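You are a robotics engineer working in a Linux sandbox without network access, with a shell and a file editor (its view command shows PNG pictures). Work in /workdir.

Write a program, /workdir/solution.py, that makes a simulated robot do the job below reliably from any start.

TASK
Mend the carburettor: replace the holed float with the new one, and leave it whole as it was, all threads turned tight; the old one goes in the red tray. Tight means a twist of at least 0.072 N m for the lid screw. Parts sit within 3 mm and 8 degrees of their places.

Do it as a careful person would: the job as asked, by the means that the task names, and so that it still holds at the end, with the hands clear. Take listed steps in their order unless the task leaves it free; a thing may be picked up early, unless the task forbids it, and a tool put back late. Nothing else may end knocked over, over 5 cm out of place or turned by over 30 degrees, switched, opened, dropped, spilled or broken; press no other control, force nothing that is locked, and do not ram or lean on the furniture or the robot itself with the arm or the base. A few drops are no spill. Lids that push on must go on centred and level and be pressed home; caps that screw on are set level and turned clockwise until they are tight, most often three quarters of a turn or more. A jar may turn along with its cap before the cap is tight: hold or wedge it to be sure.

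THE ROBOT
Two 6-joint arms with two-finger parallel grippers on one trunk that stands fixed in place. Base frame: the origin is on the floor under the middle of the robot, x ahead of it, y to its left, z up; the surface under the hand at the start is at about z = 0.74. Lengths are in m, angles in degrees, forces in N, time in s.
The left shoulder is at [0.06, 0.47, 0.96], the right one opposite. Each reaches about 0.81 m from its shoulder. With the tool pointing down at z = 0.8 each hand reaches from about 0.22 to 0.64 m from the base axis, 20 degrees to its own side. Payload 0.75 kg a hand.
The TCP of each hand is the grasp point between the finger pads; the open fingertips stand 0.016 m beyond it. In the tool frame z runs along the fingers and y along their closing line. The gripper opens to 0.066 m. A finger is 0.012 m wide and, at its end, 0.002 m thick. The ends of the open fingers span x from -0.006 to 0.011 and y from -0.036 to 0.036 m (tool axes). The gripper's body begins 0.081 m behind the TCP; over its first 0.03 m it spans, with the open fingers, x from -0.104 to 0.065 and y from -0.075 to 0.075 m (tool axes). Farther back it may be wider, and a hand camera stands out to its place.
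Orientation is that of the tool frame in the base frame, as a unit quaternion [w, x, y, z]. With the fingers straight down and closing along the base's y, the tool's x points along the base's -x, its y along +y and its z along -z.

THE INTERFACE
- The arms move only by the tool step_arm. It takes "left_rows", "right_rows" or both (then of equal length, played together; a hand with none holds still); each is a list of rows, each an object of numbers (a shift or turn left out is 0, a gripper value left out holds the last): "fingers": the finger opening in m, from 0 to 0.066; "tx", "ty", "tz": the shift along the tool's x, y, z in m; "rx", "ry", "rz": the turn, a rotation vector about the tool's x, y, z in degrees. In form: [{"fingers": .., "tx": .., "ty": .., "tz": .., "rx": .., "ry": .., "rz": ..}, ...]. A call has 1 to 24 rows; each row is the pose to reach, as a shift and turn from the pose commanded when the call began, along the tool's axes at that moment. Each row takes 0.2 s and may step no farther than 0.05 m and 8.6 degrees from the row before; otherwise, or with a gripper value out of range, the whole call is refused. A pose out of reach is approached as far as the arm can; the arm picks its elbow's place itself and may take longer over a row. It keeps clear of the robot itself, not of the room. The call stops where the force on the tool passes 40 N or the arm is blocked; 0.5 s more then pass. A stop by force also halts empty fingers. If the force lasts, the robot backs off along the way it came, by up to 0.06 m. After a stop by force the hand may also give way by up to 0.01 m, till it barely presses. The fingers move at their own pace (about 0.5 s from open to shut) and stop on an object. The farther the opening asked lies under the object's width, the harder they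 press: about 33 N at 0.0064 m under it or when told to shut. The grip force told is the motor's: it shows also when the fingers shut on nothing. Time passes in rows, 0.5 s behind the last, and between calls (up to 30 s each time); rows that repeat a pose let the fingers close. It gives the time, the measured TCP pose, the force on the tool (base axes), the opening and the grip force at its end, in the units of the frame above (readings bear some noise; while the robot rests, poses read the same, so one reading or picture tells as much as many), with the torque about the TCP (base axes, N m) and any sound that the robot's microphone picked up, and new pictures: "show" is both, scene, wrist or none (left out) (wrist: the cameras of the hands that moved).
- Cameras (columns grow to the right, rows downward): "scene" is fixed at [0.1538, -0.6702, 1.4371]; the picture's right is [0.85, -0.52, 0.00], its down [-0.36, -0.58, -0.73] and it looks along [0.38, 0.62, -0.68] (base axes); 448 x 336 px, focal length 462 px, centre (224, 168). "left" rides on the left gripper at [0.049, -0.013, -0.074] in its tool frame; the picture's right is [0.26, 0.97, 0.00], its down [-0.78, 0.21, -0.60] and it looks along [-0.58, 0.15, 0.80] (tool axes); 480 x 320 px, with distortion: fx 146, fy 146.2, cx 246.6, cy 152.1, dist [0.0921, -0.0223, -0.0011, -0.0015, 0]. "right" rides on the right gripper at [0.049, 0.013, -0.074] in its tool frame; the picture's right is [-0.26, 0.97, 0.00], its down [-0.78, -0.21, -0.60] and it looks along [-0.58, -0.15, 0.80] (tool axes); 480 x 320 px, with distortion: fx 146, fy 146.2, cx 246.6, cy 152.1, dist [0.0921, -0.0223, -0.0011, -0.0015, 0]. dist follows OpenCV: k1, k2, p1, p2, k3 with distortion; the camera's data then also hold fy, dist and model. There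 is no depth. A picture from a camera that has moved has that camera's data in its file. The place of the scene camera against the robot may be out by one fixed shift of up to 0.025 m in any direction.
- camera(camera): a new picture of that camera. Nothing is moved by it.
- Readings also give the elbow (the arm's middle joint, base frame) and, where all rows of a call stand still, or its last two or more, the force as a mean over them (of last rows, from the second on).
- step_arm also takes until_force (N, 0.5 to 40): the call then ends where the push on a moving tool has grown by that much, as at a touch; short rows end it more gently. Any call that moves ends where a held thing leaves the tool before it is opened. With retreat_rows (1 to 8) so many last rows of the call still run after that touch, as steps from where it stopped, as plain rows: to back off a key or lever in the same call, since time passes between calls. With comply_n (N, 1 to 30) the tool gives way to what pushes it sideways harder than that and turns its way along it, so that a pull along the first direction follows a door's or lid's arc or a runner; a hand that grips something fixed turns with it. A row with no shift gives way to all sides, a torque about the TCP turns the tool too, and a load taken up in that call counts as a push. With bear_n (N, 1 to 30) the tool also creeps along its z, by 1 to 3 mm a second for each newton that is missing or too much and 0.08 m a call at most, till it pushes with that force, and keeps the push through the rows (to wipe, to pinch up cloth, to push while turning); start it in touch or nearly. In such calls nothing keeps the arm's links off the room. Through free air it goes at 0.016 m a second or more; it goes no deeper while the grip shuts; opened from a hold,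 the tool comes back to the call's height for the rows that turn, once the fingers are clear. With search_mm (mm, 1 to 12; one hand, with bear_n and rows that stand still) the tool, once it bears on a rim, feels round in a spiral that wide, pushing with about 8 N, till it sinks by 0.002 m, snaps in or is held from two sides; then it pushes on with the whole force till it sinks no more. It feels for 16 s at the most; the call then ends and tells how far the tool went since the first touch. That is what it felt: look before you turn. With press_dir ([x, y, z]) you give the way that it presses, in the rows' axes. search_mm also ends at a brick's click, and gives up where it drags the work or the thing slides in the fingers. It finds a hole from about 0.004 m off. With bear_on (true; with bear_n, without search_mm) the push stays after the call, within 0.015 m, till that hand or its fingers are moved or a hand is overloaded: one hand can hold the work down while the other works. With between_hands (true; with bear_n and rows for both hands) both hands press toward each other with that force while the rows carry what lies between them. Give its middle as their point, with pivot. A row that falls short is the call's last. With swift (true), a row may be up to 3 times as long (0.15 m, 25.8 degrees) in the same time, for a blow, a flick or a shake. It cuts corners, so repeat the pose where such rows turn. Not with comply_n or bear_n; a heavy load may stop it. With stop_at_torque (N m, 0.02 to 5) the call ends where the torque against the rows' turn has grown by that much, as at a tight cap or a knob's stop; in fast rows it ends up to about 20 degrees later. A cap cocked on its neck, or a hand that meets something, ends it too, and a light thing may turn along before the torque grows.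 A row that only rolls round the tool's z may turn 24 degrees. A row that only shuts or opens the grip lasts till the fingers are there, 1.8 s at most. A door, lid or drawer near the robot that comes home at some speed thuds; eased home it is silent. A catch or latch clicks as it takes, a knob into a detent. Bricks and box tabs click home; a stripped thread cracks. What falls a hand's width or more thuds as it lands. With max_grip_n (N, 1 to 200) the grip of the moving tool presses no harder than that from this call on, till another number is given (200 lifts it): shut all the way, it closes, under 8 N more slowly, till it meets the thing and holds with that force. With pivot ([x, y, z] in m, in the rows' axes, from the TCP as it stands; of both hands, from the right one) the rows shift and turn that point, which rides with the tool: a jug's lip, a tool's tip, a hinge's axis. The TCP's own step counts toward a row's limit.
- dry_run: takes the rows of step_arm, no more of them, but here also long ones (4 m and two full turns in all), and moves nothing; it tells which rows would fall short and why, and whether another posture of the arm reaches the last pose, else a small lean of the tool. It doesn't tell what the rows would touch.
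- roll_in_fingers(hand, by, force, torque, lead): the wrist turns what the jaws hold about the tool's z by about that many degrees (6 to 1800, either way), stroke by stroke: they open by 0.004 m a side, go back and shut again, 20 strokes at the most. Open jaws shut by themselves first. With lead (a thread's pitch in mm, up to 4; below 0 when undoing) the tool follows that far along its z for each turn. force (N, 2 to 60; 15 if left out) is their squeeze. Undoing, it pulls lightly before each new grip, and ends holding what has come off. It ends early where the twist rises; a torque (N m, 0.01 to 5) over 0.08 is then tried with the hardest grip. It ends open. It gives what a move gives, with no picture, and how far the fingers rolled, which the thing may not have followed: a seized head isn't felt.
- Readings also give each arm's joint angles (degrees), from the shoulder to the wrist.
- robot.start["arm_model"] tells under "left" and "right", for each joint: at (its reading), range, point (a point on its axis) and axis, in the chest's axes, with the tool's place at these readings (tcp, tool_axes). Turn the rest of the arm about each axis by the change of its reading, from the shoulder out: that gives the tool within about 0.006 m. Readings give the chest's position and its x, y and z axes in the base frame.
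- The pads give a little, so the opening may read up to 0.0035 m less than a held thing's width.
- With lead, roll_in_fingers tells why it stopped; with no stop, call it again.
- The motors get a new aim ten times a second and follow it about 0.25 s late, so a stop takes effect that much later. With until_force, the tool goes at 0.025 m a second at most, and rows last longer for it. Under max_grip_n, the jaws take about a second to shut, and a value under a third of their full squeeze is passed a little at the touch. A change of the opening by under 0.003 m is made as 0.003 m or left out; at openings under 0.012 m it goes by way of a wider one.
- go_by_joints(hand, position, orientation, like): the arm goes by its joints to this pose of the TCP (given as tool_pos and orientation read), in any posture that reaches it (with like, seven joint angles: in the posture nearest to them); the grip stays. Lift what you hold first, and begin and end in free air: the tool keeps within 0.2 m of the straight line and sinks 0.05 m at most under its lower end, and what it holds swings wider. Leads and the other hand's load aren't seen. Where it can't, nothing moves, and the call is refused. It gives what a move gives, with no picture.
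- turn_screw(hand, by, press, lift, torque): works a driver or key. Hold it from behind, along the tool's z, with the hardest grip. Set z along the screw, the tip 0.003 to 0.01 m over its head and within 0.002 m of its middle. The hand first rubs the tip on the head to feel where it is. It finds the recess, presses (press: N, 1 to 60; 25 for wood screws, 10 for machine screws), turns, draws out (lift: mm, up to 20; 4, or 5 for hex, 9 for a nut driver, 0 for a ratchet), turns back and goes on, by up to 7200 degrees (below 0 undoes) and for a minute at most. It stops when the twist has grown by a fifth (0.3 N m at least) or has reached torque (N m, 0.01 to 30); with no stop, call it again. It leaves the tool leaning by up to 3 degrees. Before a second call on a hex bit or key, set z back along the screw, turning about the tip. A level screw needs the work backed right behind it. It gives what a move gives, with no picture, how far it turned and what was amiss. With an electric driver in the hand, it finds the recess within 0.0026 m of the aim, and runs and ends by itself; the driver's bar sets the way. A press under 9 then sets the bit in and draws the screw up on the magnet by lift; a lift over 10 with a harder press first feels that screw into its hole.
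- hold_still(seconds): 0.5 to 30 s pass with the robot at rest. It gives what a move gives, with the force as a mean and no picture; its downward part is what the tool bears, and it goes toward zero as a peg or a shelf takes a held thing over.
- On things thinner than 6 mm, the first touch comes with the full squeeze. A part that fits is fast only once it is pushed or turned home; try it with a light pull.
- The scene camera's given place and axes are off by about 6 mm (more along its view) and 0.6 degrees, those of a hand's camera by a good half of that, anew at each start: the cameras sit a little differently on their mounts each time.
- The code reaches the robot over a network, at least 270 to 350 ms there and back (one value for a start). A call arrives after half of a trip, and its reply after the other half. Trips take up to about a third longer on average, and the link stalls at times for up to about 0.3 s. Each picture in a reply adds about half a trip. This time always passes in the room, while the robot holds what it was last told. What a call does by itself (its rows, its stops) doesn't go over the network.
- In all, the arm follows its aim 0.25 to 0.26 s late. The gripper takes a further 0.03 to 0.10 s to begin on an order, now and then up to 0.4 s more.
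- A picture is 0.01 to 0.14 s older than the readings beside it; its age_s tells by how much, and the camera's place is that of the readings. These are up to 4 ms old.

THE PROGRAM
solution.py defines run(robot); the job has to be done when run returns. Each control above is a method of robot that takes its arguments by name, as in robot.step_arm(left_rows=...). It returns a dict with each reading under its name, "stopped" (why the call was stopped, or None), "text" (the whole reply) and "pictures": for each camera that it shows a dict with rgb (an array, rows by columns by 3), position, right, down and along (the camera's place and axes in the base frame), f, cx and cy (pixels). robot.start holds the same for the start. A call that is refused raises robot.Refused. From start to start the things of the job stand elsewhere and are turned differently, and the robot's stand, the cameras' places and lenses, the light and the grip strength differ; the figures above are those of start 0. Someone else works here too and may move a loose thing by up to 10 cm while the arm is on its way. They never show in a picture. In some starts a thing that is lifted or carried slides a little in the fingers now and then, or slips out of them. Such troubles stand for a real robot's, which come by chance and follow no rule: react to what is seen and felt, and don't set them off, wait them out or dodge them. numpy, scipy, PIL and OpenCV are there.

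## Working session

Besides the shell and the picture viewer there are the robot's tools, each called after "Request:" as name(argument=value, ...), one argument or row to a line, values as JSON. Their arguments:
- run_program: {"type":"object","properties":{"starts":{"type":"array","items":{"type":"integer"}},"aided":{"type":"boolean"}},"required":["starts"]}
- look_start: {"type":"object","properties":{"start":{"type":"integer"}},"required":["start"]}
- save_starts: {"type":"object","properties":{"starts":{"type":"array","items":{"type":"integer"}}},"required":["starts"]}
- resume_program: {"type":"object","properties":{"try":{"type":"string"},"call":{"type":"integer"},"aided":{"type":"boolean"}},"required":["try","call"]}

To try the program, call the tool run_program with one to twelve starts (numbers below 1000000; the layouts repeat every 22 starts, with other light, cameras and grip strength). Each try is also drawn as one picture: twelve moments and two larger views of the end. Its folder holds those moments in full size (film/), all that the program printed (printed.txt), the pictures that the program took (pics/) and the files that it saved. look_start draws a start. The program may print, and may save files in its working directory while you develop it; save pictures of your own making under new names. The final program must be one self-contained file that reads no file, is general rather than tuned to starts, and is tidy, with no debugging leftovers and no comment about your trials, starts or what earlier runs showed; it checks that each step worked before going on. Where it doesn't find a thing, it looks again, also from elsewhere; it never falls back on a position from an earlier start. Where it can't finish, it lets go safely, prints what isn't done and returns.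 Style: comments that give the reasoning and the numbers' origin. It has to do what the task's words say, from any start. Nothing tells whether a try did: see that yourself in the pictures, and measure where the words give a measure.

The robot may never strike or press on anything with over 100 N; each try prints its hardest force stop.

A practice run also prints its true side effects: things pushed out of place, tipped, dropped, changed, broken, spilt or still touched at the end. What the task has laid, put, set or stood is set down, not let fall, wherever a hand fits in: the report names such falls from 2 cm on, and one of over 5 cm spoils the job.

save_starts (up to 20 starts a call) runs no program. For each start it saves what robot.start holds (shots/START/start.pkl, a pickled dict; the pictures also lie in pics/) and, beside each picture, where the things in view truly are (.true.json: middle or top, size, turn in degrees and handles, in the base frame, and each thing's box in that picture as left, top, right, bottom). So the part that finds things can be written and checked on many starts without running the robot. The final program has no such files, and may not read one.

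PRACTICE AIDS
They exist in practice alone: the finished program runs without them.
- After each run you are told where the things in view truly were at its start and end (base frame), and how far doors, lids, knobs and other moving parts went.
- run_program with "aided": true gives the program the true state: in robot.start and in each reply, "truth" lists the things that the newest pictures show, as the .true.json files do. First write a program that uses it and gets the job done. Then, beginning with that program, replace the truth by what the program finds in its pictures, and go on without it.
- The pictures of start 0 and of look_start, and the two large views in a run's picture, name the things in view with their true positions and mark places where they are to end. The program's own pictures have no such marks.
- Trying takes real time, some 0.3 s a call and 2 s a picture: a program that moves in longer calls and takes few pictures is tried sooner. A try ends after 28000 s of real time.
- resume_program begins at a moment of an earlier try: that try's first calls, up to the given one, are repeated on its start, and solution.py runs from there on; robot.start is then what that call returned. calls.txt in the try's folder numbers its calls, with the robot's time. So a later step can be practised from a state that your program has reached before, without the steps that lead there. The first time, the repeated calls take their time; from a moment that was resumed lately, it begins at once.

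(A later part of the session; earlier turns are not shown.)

```bash
cd /workdir && cat src/c_models.py && cat src/d_arm.py && cat exp/dbg.py && cat tools/mk.py
```

```text
# -------------------------------------------------------------------- models
# Sizes in mm, measured by fitting these shapes to close pictures from many sides.
# The work frame has its origin on the bench under the middle of the float
# chamber, x toward the brass cap, y along the lid's two screws and z up.

RIM = 64.0         # top of the chamber's flange, where the lid lies
LID_TOP = 5.0      # above the rim: the face under the screw heads
BOSS_TOP = 25.0    # above the rim: the boss that the lid is lifted by
SCREW_Y = 31.0     # the screws stand this far to either side
HEAD_HEIGHT = 4.0


def diamond(radius, ear, low, high):
    return np.vstack([drum(radius, low, high)] + [drum(ear, low, high, 0, y, 16) for y in (-SCREW_Y, SCREW_Y)])


def pipe(*stations):
    """Part of the air passage, along y, from (radius, y) stations."""
    return np.vstack([ring(r, y, 52, 46, 16)[:, [0, 2, 1]] for r, y in stations])


BODY = [
    Solid(box((-36, 81), (-51.9, 61.2), (0, 4.7)), "blue"),
    *[Solid(drum(5.9, 4.7, 8.8, x, y, 12), "grey") for x in (-25.5, 15.6) for y in (-41.5, 51)],
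    Solid(box((32.8, 71.8), (42.5, 51.4), (4.7, 64)), "blue"),
    Solid(drum(15, 4.7, 26), "blue", outline=False),
    Solid(drum(23.2, 25.4, 53), "grey"),
    Solid(diamond(23.5, 6.7, 53, RIM), "grey"),
    Solid(drum(14.8, 80.1, 86.8, 52.1, -0.3), "brass"),
    Solid(drum(2.8, 86, 99, 52, 0, 8), "brass", outline=False),
    Solid(drum(12.5, 45, 81, 52, 0, 16), "grey", outline=False),
    Solid(pipe((15.5, 42), (15.5, -25))),
    Solid(pipe((15.5, -22), (21, -44))),
    Solid(box((15, 45), (-9, 9), (30, 52))),
]

# The lid's frame lies in its under face.
LID = [
    Solid(diamond(23.5, 7, 0, LID_TOP), "grey"),
    Solid(drum(11.5, LID_TOP, BOSS_TOP), "grey"),
    Solid(drum(3.5, BOSS_TOP, 36, sides=16), "brass", outline=False),
]
SEAT = shift(z=RIM * MM)


def screw_head(side, lift=0.0):
    """A screw's head in the lid's frame."""
    low, y = LID_TOP + lift, side * SCREW_Y
    return Solid(np.vstack([drum(4.2, low, low + 2.8, 0, y, 16), ring(3, low + 5, 0, y, 16)]), "brass")


def moved(solids, T):
    return [Solid(apply(T, s.points) / MM, s.colour, s.outline) for s in solids]


# A finger in the tool's frame, with its pad in the plane y = 0.
TIP = 16 * MM  # the fingertips stand this far beyond the TCP
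FINGER_EDGES = MM * np.array([
    [(9.1, 3.2, 13.1), (14.1, 13.0, -11.0)],    # along its back
    [(6.5, 0.2, 16.0), (0.9, 0.1, 15.8)],       # across its tip
    [(-1.9, 0.2, 13.8), (-16.0, 4.1, -26.0)],   # along its pad, far from the camera
])
FINGER_HULLS = [
    np.vstack([box((-2, 9.5), (-1, 3), (17,)), box((-16, 17), (2, 18), (-20,))]),
    np.vstack([box((-16, 17), (2, 18), (-20,)), box((-24, 26), (5, 45), (-42,)), box((25,), (4, 45), (-25,))]),
    box((-30, 26), (4, 45), (-42, -80)),
]
FINGERS = {side: [Solid(hull * (1, side, 1)) for hull in FINGER_HULLS] for side in (-1, 1)}


def finger_outline(picture, mount, opening):
    """Points along the fingers' straight edges (tool frame), with their outward normals in the picture."""
    points, normals = [], []
    to_camera = inverse(mount)
    for side in (-1, 1):
        for (a, b), count, outward in zip(FINGER_EDGES, (14, 4, 20), (-side, side, side)):
            line = (np.linspace(a, b, count) + (0, opening / 2, 0)) * (1, side, 1)
            along = unit(np.gradient(picture.project(apply(to_camera, line)), axis=0))
            points.append(line)
            normals.append(along[:, ::-1] * (-1, 1) * outward)
    return np.vstack(points), np.vstack(normals)


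def fit_mount(nominal, shots):
    """Find the camera's true place on the hand from (picture, opening) shots of the fingers.

    The fingers are darker than nearly everything behind them. Returns the mount
    and the share of their outline that was matched.
    """
    def mount_of(values):
        return shift(*values[3:]) @ nominal @ small_move(np.r_[values[:3], 0, 0, 0])

    # A mount is off by up to about 10 mm, too far to match edges at once: try a grid first.
    steps = np.arange(-12, 12.1, 1.5) * MM
    grid = np.stack(np.meshgrid(steps, steps, steps), -1).reshape(-1, 3)
    score = -(grid ** 2).sum(1) / (12 * MM) ** 2
    for picture, opening in shots:
        points, normals = finger_outline(picture, nominal, opening)
        pixels = picture.project(apply(inverse(nominal), points[None] - grid[:, None]))
        light = cv2.GaussianBlur(np.log(picture.rgb.mean(2) + 15), (0, 0), 1.0)
        rise = picture.sample(pixels + 2 * normals, light) - picture.sample(pixels - 2 * normals, light)
        score += np.clip(rise, -0.1, 0.4).sum(1)
    values = np.r_[0, 0, 0, grid[np.argmax(score)]]

    prior = np.diag(1 / np.array([np.radians(0.3)] * 3 + [4 * MM] * 3) ** 2)
    for reach in (4, 3, 2, 2):
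        matches = []
        for picture, opening in shots:
            points, normals = finger_outline(picture, mount_of(values), opening)
            pixels = picture.project(apply(inverse(mount_of(values)), points))
            offsets = np.arange(-reach - 1.5, reach + 1.51, 0.5)
            light = picture.profiles(pixels, normals, offsets).mean(2)
            rise = light[:, 4:] - light[:, :-4]
            index = np.argmax(rise[:, 1:-1], 1) + 1
            edges = pixels + normals * (offsets[index + 2] + peak_offsets(rise, index, 0.5))[:, None]
            found = picture.shows(pixels) & (rise.max(1) > 6)
            matches.append((picture, points[found], edges[found], normals[found]))

        def misses(v):
            to_camera = inverse(mount_of(v))
            return np.concatenate([((picture.project(apply(to_camera, points)) - edges) * normals).sum(1)
                                   for picture, points, edges, normals in matches])

        values, _, _ = robust_steps(misses, values, prior, reach / 8)
    return mount_of(values), (np.abs(misses(values)) < 0.7).sum() / (len(shots) * len(points))


# ----------------------------------------------------------------------- arms

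DOWN = pose(np.diag([-1.0, 1.0, -1.0]))  # fingers down, closing along y, camera on the robot's side
OPEN = 0.066
BENCH_HEIGHT = 0.74


class Failure(Exception):
    """A step of the job that could not be done."""


class Arm:
    """One arm: its kinematics, what its readings are off by, and its joints' friction.

    All poses given to it and by it are true poses of the tool in the work frame.
    """

    JOINTS = [0, 1, 3, 4, 5, 6]  # the third of the seven listed joints is fixed
    # A joint stays put until its aim leads it by this many degrees (seen in 1 mm steps to and fro).
    DEAD_BAND = np.array([0.33, 0.68, 0.52, 0.10, 0.12, 0.05])
    # What the readings are off by: six joint offsets (degrees), a shift, and a
    # small turn and shift of the tool that holds only nearby.
    NEARBY = np.array([np.radians(0.2)] * 3 + [0.5 * MM] * 3)
    DOUBT = np.r_[1.0, 1.0, 1.0, 2.5, 2.5, 2.5, [12 * MM] * 3, NEARBY]

    def __init__(self, robot, hand):
        self.robot, self.hand = robot, hand
        model = robot.start["arm_model"][hand]
        chest = pose(np.array(robot.start["chest axes"], float).T, robot.start["chest position"])
        self.axes = unit(np.array(model["axis"])[self.JOINTS] @ chest[:3, :3].T)
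        self.pivots = apply(chest, np.array(model["point"])[self.JOINTS])
        self.zero = np.array(model["at"])[self.JOINTS]
        self.limits = np.array(model["range"])[self.JOINTS]
        u, _, vt = np.linalg.svd(np.array(model["tool_axes"]).T)
        self.rest = chest @ pose(u @ vt, model["tcp"])
        self.origin = np.array([0.0, 0.0, BENCH_HEIGHT])  # of the work frame, in the base frame
        self.error = np.zeros(15)
        self.doubt = np.diag(self.DOUBT ** 2)
        self.lead = np.zeros(6)  # of each joint's aim over the joint
        self.read = None
        self.take(robot.start)
        self.mount = inverse(self.read) @ Picture(robot.start["pictures"][hand]).read
        self.nominal_mount = self.mount

    # -- kinematics

    def forward(self, joints):
        """Tool pose in the base frame, and its turn and shift (tool axes) per degree of each joint."""
        turns = Rotation.from_rotvec(self.axes * np.radians(joints - self.zero)[:, None]).as_matrix()
        T, axes, pivots = np.eye(4), [], []
        for rot, axis, pivot in zip(turns, self.axes, self.pivots):
            axes.append(T[:3, :3] @ axis)
            pivots.append(apply(T, pivot))
            T = T @ pose(rot, pivot - rot @ pivot)
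        T = T @ self.rest
        slopes = np.c_[axes @ T[:3, :3], np.cross(axes, T[:3, 3] - pivots) @ T[:3, :3]]
        return T, np.radians(slopes.T)

    def solve(self, T, joints):
        """Joints for a tool pose in the base frame, from a guess; None if there are none."""
        weight = np.array([0.2] * 3 + [1.0] * 3)
        for _ in range(40):
            here, slopes = self.forward(joints)
            miss, slopes = as_six(inverse(here) @ T) * weight, slopes * weight[:, None]
            if np.linalg.norm(miss) < 2e-5:
                return joints
            step = np.linalg.solve(slopes.T @ slopes + 1e-9 * np.eye(6), slopes.T @ miss)
            joints = joints + step * min(1.0, 20 / np.abs(step).max())
            joints[2] = max(joints[2], self.limits[2, 0])  # the elbow stays bent upward
        return None

    def posture(self, target):
        """Joints for a target, or None unless they are well within their ranges."""
        goal = shift(*(self.origin - self.error[6:9])) @ target
        bearing = goal[:2, 3] - self.pivots[0, :2]
        waist = np.degrees(np.arctan2(bearing[1], bearing[0]))
        roll = wrap(waist - yaw_of(target @ DOWN))
        sense = np.sign(self.axes[0, 2])  # the left arm counts these two joints the other way round
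        joints = self.solve(goal, np.array([sense * waist, 40, 60, 0, 80, sense * roll]))
        if joints is None:
            return None
        joints = joints - self.error[:6]
        # A nearly straight elbow can hardly be steered, and the robot stops it at about 12 degrees.
        low, high = self.limits[:, 0] + (3, 3, 16, 3, 3, 4), self.limits[:, 1] - (3, 3, 3, 3, 3, 4)
        return joints if np.all((joints > low) & (joints < high)) else None

    # -- readings

    def take(self, reply):
        before = self.read
        w, x, y, z = reply[self.hand + "_orientation"]
        self.read = pose(Rotation.from_quat([x, y, z, w]).as_matrix(), reply[self.hand + "_tool_pos"])
        self.joints = np.array(reply[self.hand + "_joint angles"], float)[self.JOINTS]
        self.opening = reply[self.hand + "_gripper_width"]
        self.grip = reply[self.hand + "_grasp_force"]
        self.force = np.array(reply.get(self.hand + "_mean force", reply[self.hand + "_ft_force"]), float)
        self.reply = reply
        if before is not None:
            # The part of the error that holds only nearby fades over some 6 cm or 60 degrees.
            way = inverse(before) @ self.read
            kept = np.exp(-np.linalg.norm(way[:3, 3]) / 0.06 - angle_of(way) / 60 - 0.05)
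            fade = np.r_[np.ones(9), np.full(6, kept)]
            self.error = self.error * fade
            self.doubt = self.doubt * np.outer(fade, fade) + np.diag((1 - fade ** 2) * self.DOUBT ** 2)

    def tool(self, error=None):
        """Where the tool truly is."""
        error = self.error if error is None else error
        bend = self.forward(self.joints + error[:6])[0] @ inverse(self.forward(self.joints)[0])
        return shift(*(error[6:9] - self.origin)) @ bend @ self.read @ small_move(error[9:])

    def camera(self):
        return self.tool() @ self.mount

    def fingers(self):
        """The fingers as solids in the camera's frame."""
        return [(solid, inverse(self.mount) @ shift(y=side * self.opening / 2))
                for side, solids in FINGERS.items() for solid in solids]

    def look(self):
        data = self.robot.camera(camera=self.hand)["pictures"][self.hand]
        return Picture(data)

    def locate(self, picture, solids, others=(), reaches=(4, 3, 2)):
        """Learn the tool's true pose from a picture of solids that stand in the work frame."""
        tool = self.tool()
        slopes = np.array([as_six(inverse(tool) @ self.tool(self.error + 1e-6 * e)) / 1e-6
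                           for e in np.eye(15)]).T
        fit = fit_model(picture, solids, lambda v: inverse(tool @ small_move(v) @ self.mount),
                        slopes @ self.doubt @ slopes.T, self.fingers() + list(others), reaches)
        if fit.matched >= 25 and fit.share >= 0.6:
            self.doubt = np.linalg.inv(np.linalg.inv(self.doubt) + slopes.T @ fit.information @ slopes)
            self.error = self.error + self.doubt @ slopes.T @ (fit.pull + fit.information @ fit.values)
            fit.used = True
        else:
            fit.used = False
        return fit

    # -- moves

    def play(self, rows, **options):
        reply = self.robot.step_arm(**{self.hand + "_rows": rows}, **options)
        self.take(reply)
        return reply

    def set_fingers(self, opening, rows=3, **options):
        return self.play([{"fingers": float(np.clip(opening, 0, OPEN))}] * rows, **options)

    def drive(self, path, leads, fingers=None, slack=0.0, **options):
        """Play joint changes `path`, with each joint's aim led by `leads`.

        `slack` is how many degrees a contact may hold a joint back beyond its friction.
        """
        joints, before = self.joints, self.read
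        aim = inverse(self.forward(joints + self.lead)[0])
        rows = []
        for change, lead in zip(path, leads):
            six = as_six(aim @ self.forward(joints + change + lead)[0])
            row = dict(zip(("rx", "ry", "rz", "tx", "ty", "tz"), map(float, np.r_[np.degrees(six[:3]), six[3:]])))
            if fingers is not None:
                row["fingers"] = float(fingers)
            rows.append(row)
        reply = self.play(rows, **options)
        if reply["stopped"]:
            self.lead = np.array(leads[-1], float)
        else:
            gone = self.solve(self.forward(joints)[0] @ inverse(before) @ self.read, self.joints)
            gone = (self.joints if gone is None else gone) - joints
            self.lead = np.clip(path[-1] + leads[-1] - gone, -self.DEAD_BAND - slack, self.DEAD_BAND + slack)
        return reply

    def move(self, target, fingers=None, pace=0.025, **options):
        """Go straight to a pose, `pace` metres a row at most, with the joints' friction taken up."""
        here = self.tool()
        way = as_six(inverse(here) @ target)
        length = max(np.linalg.norm(way[3:]) / pace, np.degrees(np.linalg.norm(way[:3])) / 6.5)
        if length > 18:
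            reply = self.move(here @ small_move(way / 2), fingers, pace, **options)
            return reply if reply["stopped"] else self.move(target, fingers, pace, **options)
        # The last rows are short, or the arm would slide on past its aim.
        steps = np.r_[np.ones(int(np.ceil(length))), 0.5, 0.2]
        first = self.joints + self.error[:6]
        start, joints = self.forward(first)[0], [first]
        for share in np.cumsum(steps) / steps.sum():
            joints.append(self.solve(start @ small_move(way * share), joints[-1]))
            if joints[-1] is None:
                raise Failure(f"the {self.hand} hand cannot reach that far")
        path = np.array(joints) - first
        pushes = np.diff(path, axis=0) / (steps / steps.sum())[:, None]
        leads = self.DEAD_BAND * np.clip(pushes / 0.05, -1, 1)
        return self.drive(path, np.vstack([leads[:1], leads]), fingers, **options)

    def miss(self, target):
        """Turn and shift from the tool to a target, in the tool's axes."""
        return as_six(inverse(self.tool()) @ target)

    def settle(self, target, aside=0.9 * MM, along=0.35 * MM, degrees=1.0, tries=10):
        """Creep up on a nearby pose, to within `aside` across the fingers and `along` them.

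        The wrist has little friction, so it does the finest part. Even so a joint
        slips by up to 0.3 degrees at a time, and several tries may be needed.
        """
        weight = 1 / np.array([np.radians(degrees)] * 3 + [aside, aside, along])
        for _ in range(tries):
            miss = self.miss(target) * weight
            if max(np.linalg.norm(miss[:3]), np.linalg.norm(miss[3:5]), abs(miss[5])) < 1:
                return True
            slopes = self.forward(self.joints)[1] * weight[:, None]
            options = []
            for heavy in np.ndindex(2, 2, 2):
                used = slopes * np.r_[heavy, 1, 1, 1]
                change = np.linalg.solve(used.T @ used + 0.01 * np.eye(6), used.T @ miss)
                options.append((np.sum((miss - used @ change) ** 2) + 0.2 * sum(heavy), change))
            change = 0.8 * min(options, key=lambda option: option[0])[1]
            lead = self.DEAD_BAND * np.clip(change / 0.04, -1, 1)
            self.drive([change * 0.3, change], [lead] * 2)
        return False

    def swivel(self, point, spot, degrees, fingers, pace=20.0, **options):
        """Set the fingers, then turn about the upright through the tool's `point`, which ends over `spot`.

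        The wrist alone does it, leaning by a degree or so, so that the other joints stay put.
        """
        first = self.joints + self.error[:6]
        here = self.tool()
        base = here @ inverse(self.forward(first)[0])

        def state(change):
            T = base @ self.forward(first + change)[0]
            return np.r_[apply(T, point)[:2] / MM, yaw_of(T @ inverse(here))]

        start, end = state(np.zeros(6)), np.r_[np.asarray(spot)[:2] / MM, degrees]
        path = [np.zeros(6)]
        for goal in np.linspace(start, end, int(np.ceil(abs(degrees) / pace)) + 1)[1:]:
            change = path[-1].copy()
            for _ in range(3):
                now = state(change)
                slopes = np.array([(state(change + 0.01 * e) - now) / 0.01 for e in np.eye(6)[3:]]).T
                change[3:] += np.linalg.solve(slopes, goal - now)
            path.append(change)
        leads = [np.r_[self.lead[:3], self.DEAD_BAND[3:] * np.clip(step[3:] / 0.05, -1, 1)]
                 for step in np.diff(path, axis=0)]
        return self.drive(path + path[-1:], [self.lead] + leads + leads[-1:], fingers, slack=1.0,
                          swift=pace > 8, **options)


import pickle
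np.set_printoptions(precision=2, suppress=True, linewidth=200)
def show(T): 
    return f"{(T[:3,3]*1000).round(1)} rot {np.degrees(as_six(T@DOWN)[:3]).round(1)}"
def truth(r, name):
    return [t for t in r.get('truth',[]) if t['name']==name and 'centre' in t]
def keep(name, arm, pic, **more):
    pickle.dump(dict(rgb=pic.rgb.astype(np.uint8), lens=(pic.focal,pic.centre,pic.dist), read=pic.read, tool=arm.tool(), mount=arm.mount, opening=arm.opening, hand=arm.hand, **more), open(name+'.pkl','wb'))
    cv2.imwrite(name+'.png', pic.rgb[:,:,::-1].astype(np.uint8))
def state(arm): return {k:getattr(arm,k) for k in ('origin','error','doubt','lead','mount','nominal_mount','axes','pivots','zero','limits','rest')}
def at(x,y,z,yaw=0): return shift(x*MM,y*MM,z*MM)@turn('z',yaw)@DOWN
def calibrate(arm):
    shots=[]
    for w in (0.02,0.042,OPEN):
        arm.set_fingers(w,4); shots.append((arm.look(),arm.opening))
    arm.mount,q=fit_mount(arm.nominal_mount,shots)
    print('mount',(arm.mount[:3,3]-arm.nominal_mount[:3,3])*1000,q)
WHOLE=BODY+moved(LID+[screw_head(-1),screw_head(1)],SEAT)
def see(arm,name=None,solids=WHOLE,reaches=(4,3,2)):
    pic=arm.look(); t0=arm.tool(); f=arm.locate(pic,solids,reaches=reaches)
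    print('see',name,f.matched,f.seen,f.used,'corr',(arm.tool()[:3,3]-t0[:3,3])*1000,round(angle_of(inverse(t0)@arm.tool()),2),'tool',show(arm.tool()))
    if name: keep(name,arm,pic)
    return pic
def go(arm,T,aside=.9*MM,along=.35*MM,**kw):
    t=arm.reply['time']; arm.move(T,**kw); m=arm.miss(T); ok=arm.settle(T,aside,along)
    print('go',show(T),'first miss',m[3:]*1000,np.degrees(m[:3]),'final',arm.miss(T)[3:]*1000,np.degrees(arm.miss(T)[:3]),ok,round(arm.reply['time']-t,1))
def brief(r): return ' | '.join(l for l in r['text'].split('\n') if not any(k in l for k in ('chest','elbow','joint','left_' if BRIEF[0]=='right' else 'right_')))
BRIEF=['right']
def begin(robot,hand='right'):
    BRIEF[0]=hand
    arms={h:Arm(robot,h) for h in ('left','right')}
    c=np.array(truth(robot.start,'float chamber lid')[0]['centre'])
    for a in arms.values(): a.origin=np.r_[c[:2],.74]
    A=arms[hand]; B=arms['left' if hand=='right' else 'right']; sg=1 if hand=='right' else -1
    B.move(shift(*(np.array([.25,.38*sg,1.0])-B.origin))@DOWN)
    A.move(at(-60,-20*sg,170)); calibrate(A)
    A.move(at(-20,0,150)); see(A,'c0',reaches=(16,12,8,5,3,2))
    A.move(at(-20,0,135,40)); see(A,'c1')
    return A,B
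LOG=[]
_drive=Arm.drive
def drive_log(self,path,leads,fingers=None,**o):
    j,b,l=self.joints,self.read,self.lead.copy()
    r=_drive(self,path,leads,fingers,**o)
    g=self.solve(self.forward(j)[0]@inverse(b)@self.read,self.joints)
    LOG.append(dict(hand=self.hand,n=len(path),j=j,want=np.array(path[-1]),aim=path[-1]+leads[-1]-l,gone=(g if g is not None else self.joints)-j,lead0=l,lead1=self.lead.copy()))
    return r
Arm.drive=drive_log
def screws(r): return [(t['name'],np.round(t.get('centre',t.get('middle',[0]*3)),4).tolist(),t.get('yaw',t.get('turn'))) for t in r.get('truth',[]) if 'screw' in t['name'] and 'lid' in t['name']]

import base64,zlib
class Counted:
    def __init__(s,robot,n=0): s.__dict__.update(r=robot,n=n)
    def __getattr__(s,k):
        v=getattr(s.r,k)
        if k in('start','Refused'): return v
        def f(**a):
            s.__dict__['n']+=1
            return v(**a)
        return f
def checkpoint(name,robot,arms,**more):
    st=[{k:v for k,v in a.__dict__.items() if k not in('robot',)} for a in arms]
    for s in st: s['reply']={k:v for k,v in s['reply'].items() if k not in('pictures',)}
    pickle.dump((robot.n,st,more),open(f'cp_{name}.pkl','wb')); print('CHECKPOINT',name,robot.n)
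def restore(robot):
    n,st,more=pickle.loads(zlib.decompress(base64.b64decode(CP)))
    robot=Counted(robot,n); arms=[]
    for s in st:
        a=Arm.__new__(Arm); a.__dict__.update(s); a.robot=robot; arms.append(a)
    BRIEF[0]=arms[0].hand
    return robot,arms,more
def true(robot,arm,*names,pic=None):
    r=robot.camera(camera=arm.hand)
    if pic: keep(pic,arm,Picture(r['pictures'][arm.hand]))
    for t in r['truth']:
        if any(n in t['name'] for n in names) and 'centre' in t: print('   TRUE',t['name'],((np.array(t['centre'])-arm.origin)*1000).round(0),t['size'],t['yaw'],t['tilt'],t.get('foot_top_z'))
def stroke(A,sweep,grip=25,**o):
    # ends gripping
    n=int(np.ceil(abs(sweep)/23))
    r=A.play([{'rz':sweep*k/n} for k in range(1,n+1)]+[{'rz':sweep}],**o)
    return r
def regrip(A,back,grip=25):
    n=int(np.ceil(abs(back)/23))
    return A.play([{'fingers':.014}]+[{'rz':back*k/n} for k in range(1,n+1)]+[{'rz':back},{'rz':back,'fingers':0}],max_grip_n=grip)
def tyaw(robot,arm,side=-1):
    r=robot.camera(camera=arm.hand)
    return [(t['yaw'],t['foot_top_z'][0]) for t in r['truth'] if t['name']=='lid screw' and (t['centre'][1]-arm.origin[1])*side>0]
import sys,glob,base64,zlib,pickle
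s=''.join(open(f).read() for f in sorted(glob.glob('/workdir/src/*.py')))
s+=open('/workdir/exp/dbg.py').read()
if len(sys.argv)>2:
    b=open(sys.argv[2],'rb').read(); s+=f"CP={base64.b64encode(zlib.compress(b))!r}\n"
s+=open(f'/workdir/exp/{sys.argv[1]}.py').read()
open('/workdir/solution.py','w').write(s); compile(s,'s','exec')
```

```bash
cd /workdir && cat exp/e13.py; echo ------; cat exp/e14.py; echo ------; cat exp/e15.py; echo -----; cat exp/e16.py; echo ------; cat exp/e20.py
```

```text
def run(robot):
    robot,(A,B),_=restore(robot)
    P=np.array([3,0,14])*MM; S=np.array([0,-31*MM])
    def ready(yaw):
        T=at(0,-31,86.6,yaw)@shift(x=-3*MM)
        y=yaw_of(A.tool()@DOWN)
        A.swivel(P,S,yaw-y+.01,.014); ok=A.settle(T,1*MM,.35*MM)
        if not ok: print('unsettled',show(A.tool()))
    def go1(deg,grip,pace,look=True,**o):
        y0=yaw_of(A.tool()@DOWN)
        r=A.swivel(P,S,deg,0,pace=pace,max_grip_n=grip,**o)
        if look or 'sound' in r['text']: print(deg,pace,'w',A.opening,A.grip,'z',round(A.tool()[2,3]*1000,1),r['time'],r.get('sound'),tyaw(robot,A))
        return r['stopped']
    for k in range(12): ready(125); go1(-70,200,3.5,k%3==2)
    for k in range(12): ready(130); go1(-80,200,20,k%4==3)
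    for k in range(8): ready(110); go1(-20,200,1,k%4==3)
    for k in range(4): ready(50); go1(70,200,7)
------
def run(robot):
    robot,(A,B),_=restore(robot)
    P=np.array([3,0,14])*MM; S=np.array([0,31*MM])
    T=lambda z,yaw=-80: at(0,31,z,yaw)@shift(x=-3*MM)
    A.move(T(130),fingers=.016); go(A,T(100),2*MM,2*MM); see(A); go(A,T(88)); see(A)
    for k in range(10):
        A.swivel(P,S,-122-yaw_of(A.tool()@DOWN),.014); A.settle(T(88,-122),1.2*MM,1*MM)
        r=A.swivel(P,S,84,0,max_grip_n=20); print(A.opening,show(A.tool()),tyaw(robot,A,1))
    A.set_fingers(.014,1); A.move(T(135,-38)); A.move(at(0,0,135,90),fingers=.034); see(A,'e0')
    checkpoint('free',robot,[A,B])
    L=lambda z,x=0,y=0: at(x,y,z,90)@shift(x=-2*MM)
    go(A,L(110)); see(A,'e1'); go(A,L(92)); see(A,'e2')
    A.set_fingers(0,2,max_grip_n=200); print(A.opening,A.force,show(A.tool())); see(A,'e3'); true(robot,A,'lid')
    for z in (97,104,115,135,160):
        A.move(L(z),pace=.005); print(A.opening,A.force,show(A.tool())); true(robot,A,'lid','float',pic=f'f{z}')
    checkpoint('lifted',robot,[A,B])
    A.move(L(160,-70,0)); true(robot,A,'lid','float',pic='g0')
    cv2.imwrite('scene.png',robot.camera(camera='scene')['pictures']['scene']['rgb'][:,:,::-1])
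------
def run(robot):
    robot,(A,B),_=restore(robot)
    L=lambda z,x=0,y=0: at(x,y,z,90)@shift(x=-2*MM)
    A.move(L(160,-150,-20)); A.move(L(60,-150,-20)); A.move(L(40,-150,-20)); print(A.force,show(A.tool()))
    r=A.move(L(22,-150,-20),pace=.002,until_force=6); print(A.force,show(A.tool()),r['stopped']); true(robot,A,'lid')
    A.set_fingers(.034,2); true(robot,A,'lid',pic='h0')
    A.move(L(70,-150,-20)); true(robot,A,'lid',pic='h1')
    A.move(L(120,-150,-20),fingers=.066); true(robot,A,'lid',pic='h2')
    checkpoint('down',robot,[A,B])
    for k,(x,y,z,yaw) in enumerate([(0,0,130,90),(0,0,115,45),(0,0,112,0),(0,0,115,-60),(0,30,112,90),(-10,-30,112,120)]):
        A.move(at(x,y,z,yaw)); see(A,f'o{k}',BODY)
    for k,(x,y,z,yaw) in enumerate([(-100,46,130,120),(-100,46,90,170),(-100,46,75,120),(-100,46,75,60),(-125,46,75,0),(-100,46,75,-60),(-100,26,75,90),(-100,46,55,90),(-100,46,120,90),(20,120,130,45),(40,130,100,90),(40,130,100,0)]):
        A.move(at(x,y,z,yaw)); see(A,f'n{k}',BODY)
-----
def run(robot):
    robot,(A,B),_=restore(robot)
    lean=[16]
    F=lambda x,y,z,yaw: shift(x*MM,y*MM,(z-9)*MM)@turn('z',yaw)@turn('y',-lean[0])@DOWN@shift(x=-2*MM,z=-9*MM)
    A.move(F(0,0,130,45),fingers=.024); see(A,'a0',BODY); go(A,F(0,0,100,45)); see(A,'a1',BODY)
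    r=A.move(F(0,0,78,45),pace=.004,until_force=8); print(r['stopped']); see(A,'a2',BODY)
    A.set_fingers(0,2,max_grip_n=200); print(A.opening,A.grip,A.force,show(A.tool())); true(robot,A,'float',pic='a3')
    for z in (100,125,140):
        A.move(F(0,0,z,45),pace=.008); print(A.opening,A.force,show(A.tool())); true(robot,A,'float',pic=f'b{z}')
    A.move(F(-10,80,140,45)); true(robot,A,'float','tray',pic='b1')
    A.move(F(30,130,130,45)); true(robot,A,'float','tray',pic='b2')
    A.move(F(30,130,70,45)); true(robot,A,'float','tray',pic='b3')
    r=A.move(F(30,130,45,45),pace=.002,until_force=5); print(r['stopped'],show(A.tool())); true(robot,A,'float',pic='b4')
    A.set_fingers(.024,2); A.move(F(30,130,85,45)); true(robot,A,'float',pic='b5')
    A.move(F(10,100,130,45),fingers=.066); true(robot,A,'float',pic='b6')
    A.move(F(0,0,130,45)); see(A,'b7',BODY); lean[0]=0
    A.move(F(-100,46,110,45),fingers=.03); see(A,'c0',BODY); go(A,F(-100,46,80,45)); see(A,'c1',BODY); go(A,F(-100,46,49,45))
    A.set_fingers(0,2,max_grip_n=200); print(A.opening,A.grip,A.force,show(A.tool())); true(robot,A,'float',pic='c2')
    A.move(F(-100,46,80,45)); true(robot,A,'float',pic='c3')
    A.move(F(-100,46,135,45)); true(robot,A,'float',pic='c4')
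    A.move(F(0,0,135,45)); see(A,'c5',BODY); go(A,F(0,0,120,45)); see(A,'c6',BODY);true(robot,A,'float'); go(A,F(0,0,118,45))
    checkpoint('over',robot,[A,B])
    r=A.move(F(0,0,100,45),pace=.002,until_force=5); print(r['stopped'],show(A.tool())); see(A,'c7',BODY); true(robot,A,'float')
    r=A.move(F(0,0,70,45),pace=.002,until_force=5); print(r['stopped'],show(A.tool())); see(A,'c8',BODY); true(robot,A,'float')
    A.set_fingers(.022,2); A.move(F(0,0,115,45)); see(A,'c9',BODY); true(robot,A,'float')
    checkpoint('swapped',robot,[A,B])
    L=lambda z,x=0,y=0: at(x,y,z,90)@shift(x=-2*MM)
    A.move(L(130,-151,-17),fingers=.04); see(A,'d0',BODY); A.move(L(60,-151,-17)); see(A,'d1',BODY); go(A,L(32,-151,-17))
    A.set_fingers(0,2,max_grip_n=200); print(A.opening,A.grip,A.force,show(A.tool())); true(robot,A,'lid',pic='d2')
    A.move(L(60,-151,-17)); true(robot,A,'lid',pic='d3'); A.move(L(135,-151,-17)); true(robot,A,'lid',pic='d4')
    A.move(L(135)); see(A,'d5',BODY); go(A,L(120)); see(A,'d6',BODY); true(robot,A,'lid')
    checkpoint('lidover',robot,[A,B])
    go(A,L(105)); see(A,'d7',BODY); true(robot,A,'lid')
    r=A.move(L(85),pace=.002,until_force=6); print(r['stopped'],show(A.tool())); see(A,'d8',BODY); true(robot,A,'lid')
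    A.set_fingers(.034,2); true(robot,A,'lid'); A.move(L(125)); see(A,'d9'); true(robot,A,'lid')
    checkpoint('lidon',robot,[A,B])
------
def line(robot,A,pic=None):
    r=robot.camera(camera=A.hand)
    if pic: keep(pic,A,Picture(r['pictures'][A.hand]))
    out=[];c=None;n=0
    for t in r['truth']:
        if 'lid' in t['name'] and 'centre' in t:
            p=((np.array(t['centre'])-A.origin)*1000).round(0)
            out.append(f"{t['name'][-5:]} {p} y{t['yaw']} t{t['tilt']} f{round(t['foot_top_z'][0]*1000-740)}")
            if 'chamber' in t['name']: c=p
            else: n+=p[2]>50
    print('  ',(apply(A.tool(),[2*MM,0,12*MM])*1000).round(1),A.reply.get('sound') or '',' | '.join(out))
    return c,n
def inhand(A,pic):
    M=inverse(A.mount); S=LID+[screw_head(-1,-1),screw_head(1,-1)]
    H=lambda v:shift(.002,0,.011)@shift(v[0],v[1],v[2])@small_move(np.r_[v[3],v[4],v[5],0,0,0])@DOWN@turn('z',-90)@shift(z=-.017)
    f=fit_model(pic,S,lambda v:M@H(v),[.002,.0004,.002,.005,.05,.05],A.fingers()+[(s,inverse(A.camera())) for s in BODY])
    print('   hold',f.values[:3]*1000,np.degrees(f.values[3:]),f.matched,f.seen)
    return H(f.values)
def run(robot):
    robot,(A,B),_=restore(robot)
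    rng=np.random.default_rng(1)
    L=lambda z,x=0,y=0,yaw=90: at(x,y,z,yaw)@shift(x=-2*MM)
    A.move(L(130,-151,-17),fingers=.04); see(A,None,BODY); A.move(L(60,-151,-17)); see(A,None,BODY); go(A,L(32,-151,-17))
    A.set_fingers(0,2,max_grip_n=200); line(robot,A)
    A.move(L(60,-151,-17))
    for k in range(14):
        print('CYCLE',k)
        A.move(L(135,-110,0)); H=inhand(A,A.look()); line(robot,A)
        A.move(L(135)); A.move(L(112)); see(A,None,BODY)
        T=shift(z=(64+10)*MM)@inverse(H); A.move(shift(z=2*MM)@T); see(A,None,BODY)
        t=A.reply['time']; ok=A.settle(T,.6*MM,.9*MM,tries=25); print(ok,round(A.reply['time']-t)); line(robot,A)
        A.set_fingers(.030,2); A.move(L(112)); see(A,f'd{k}'); c,n=line(robot,A)
        if n<2: return
        if k==13: break
        A.move(L(98)); A.settle(L(92.5),.7*MM,.8*MM,tries=20); A.set_fingers(0,2); line(robot,A); A.move(L(135),pace=.025); c,n=line(robot,A)
        if n<2: return
    checkpoint('lidon',robot,[A,B])
    P=np.array([3,0,14])*MM; S=np.array([0,-31*MM])
    T=lambda z,yaw=90: at(0,-31,z,yaw)@shift(x=-3*MM)
    A.move(L(130)); A.move(T(130),fingers=.016); A.move(T(102)); see(A,'s0'); go(A,T(90)); see(A,'s1')
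    for k in range(30):
        z=max(87,89.5-.2*k)
        A.swivel(P,S,135-yaw_of(A.tool()@DOWN),.014); A.settle(T(z,135),1.2*MM,.6*MM)
        r=A.swivel(P,S,-90,0,max_grip_n=20,stop_at_torque=.03); print(k,A.opening,show(A.tool()),r['stopped'],tyaw(robot,A,-1))
        if r['stopped']: break
```

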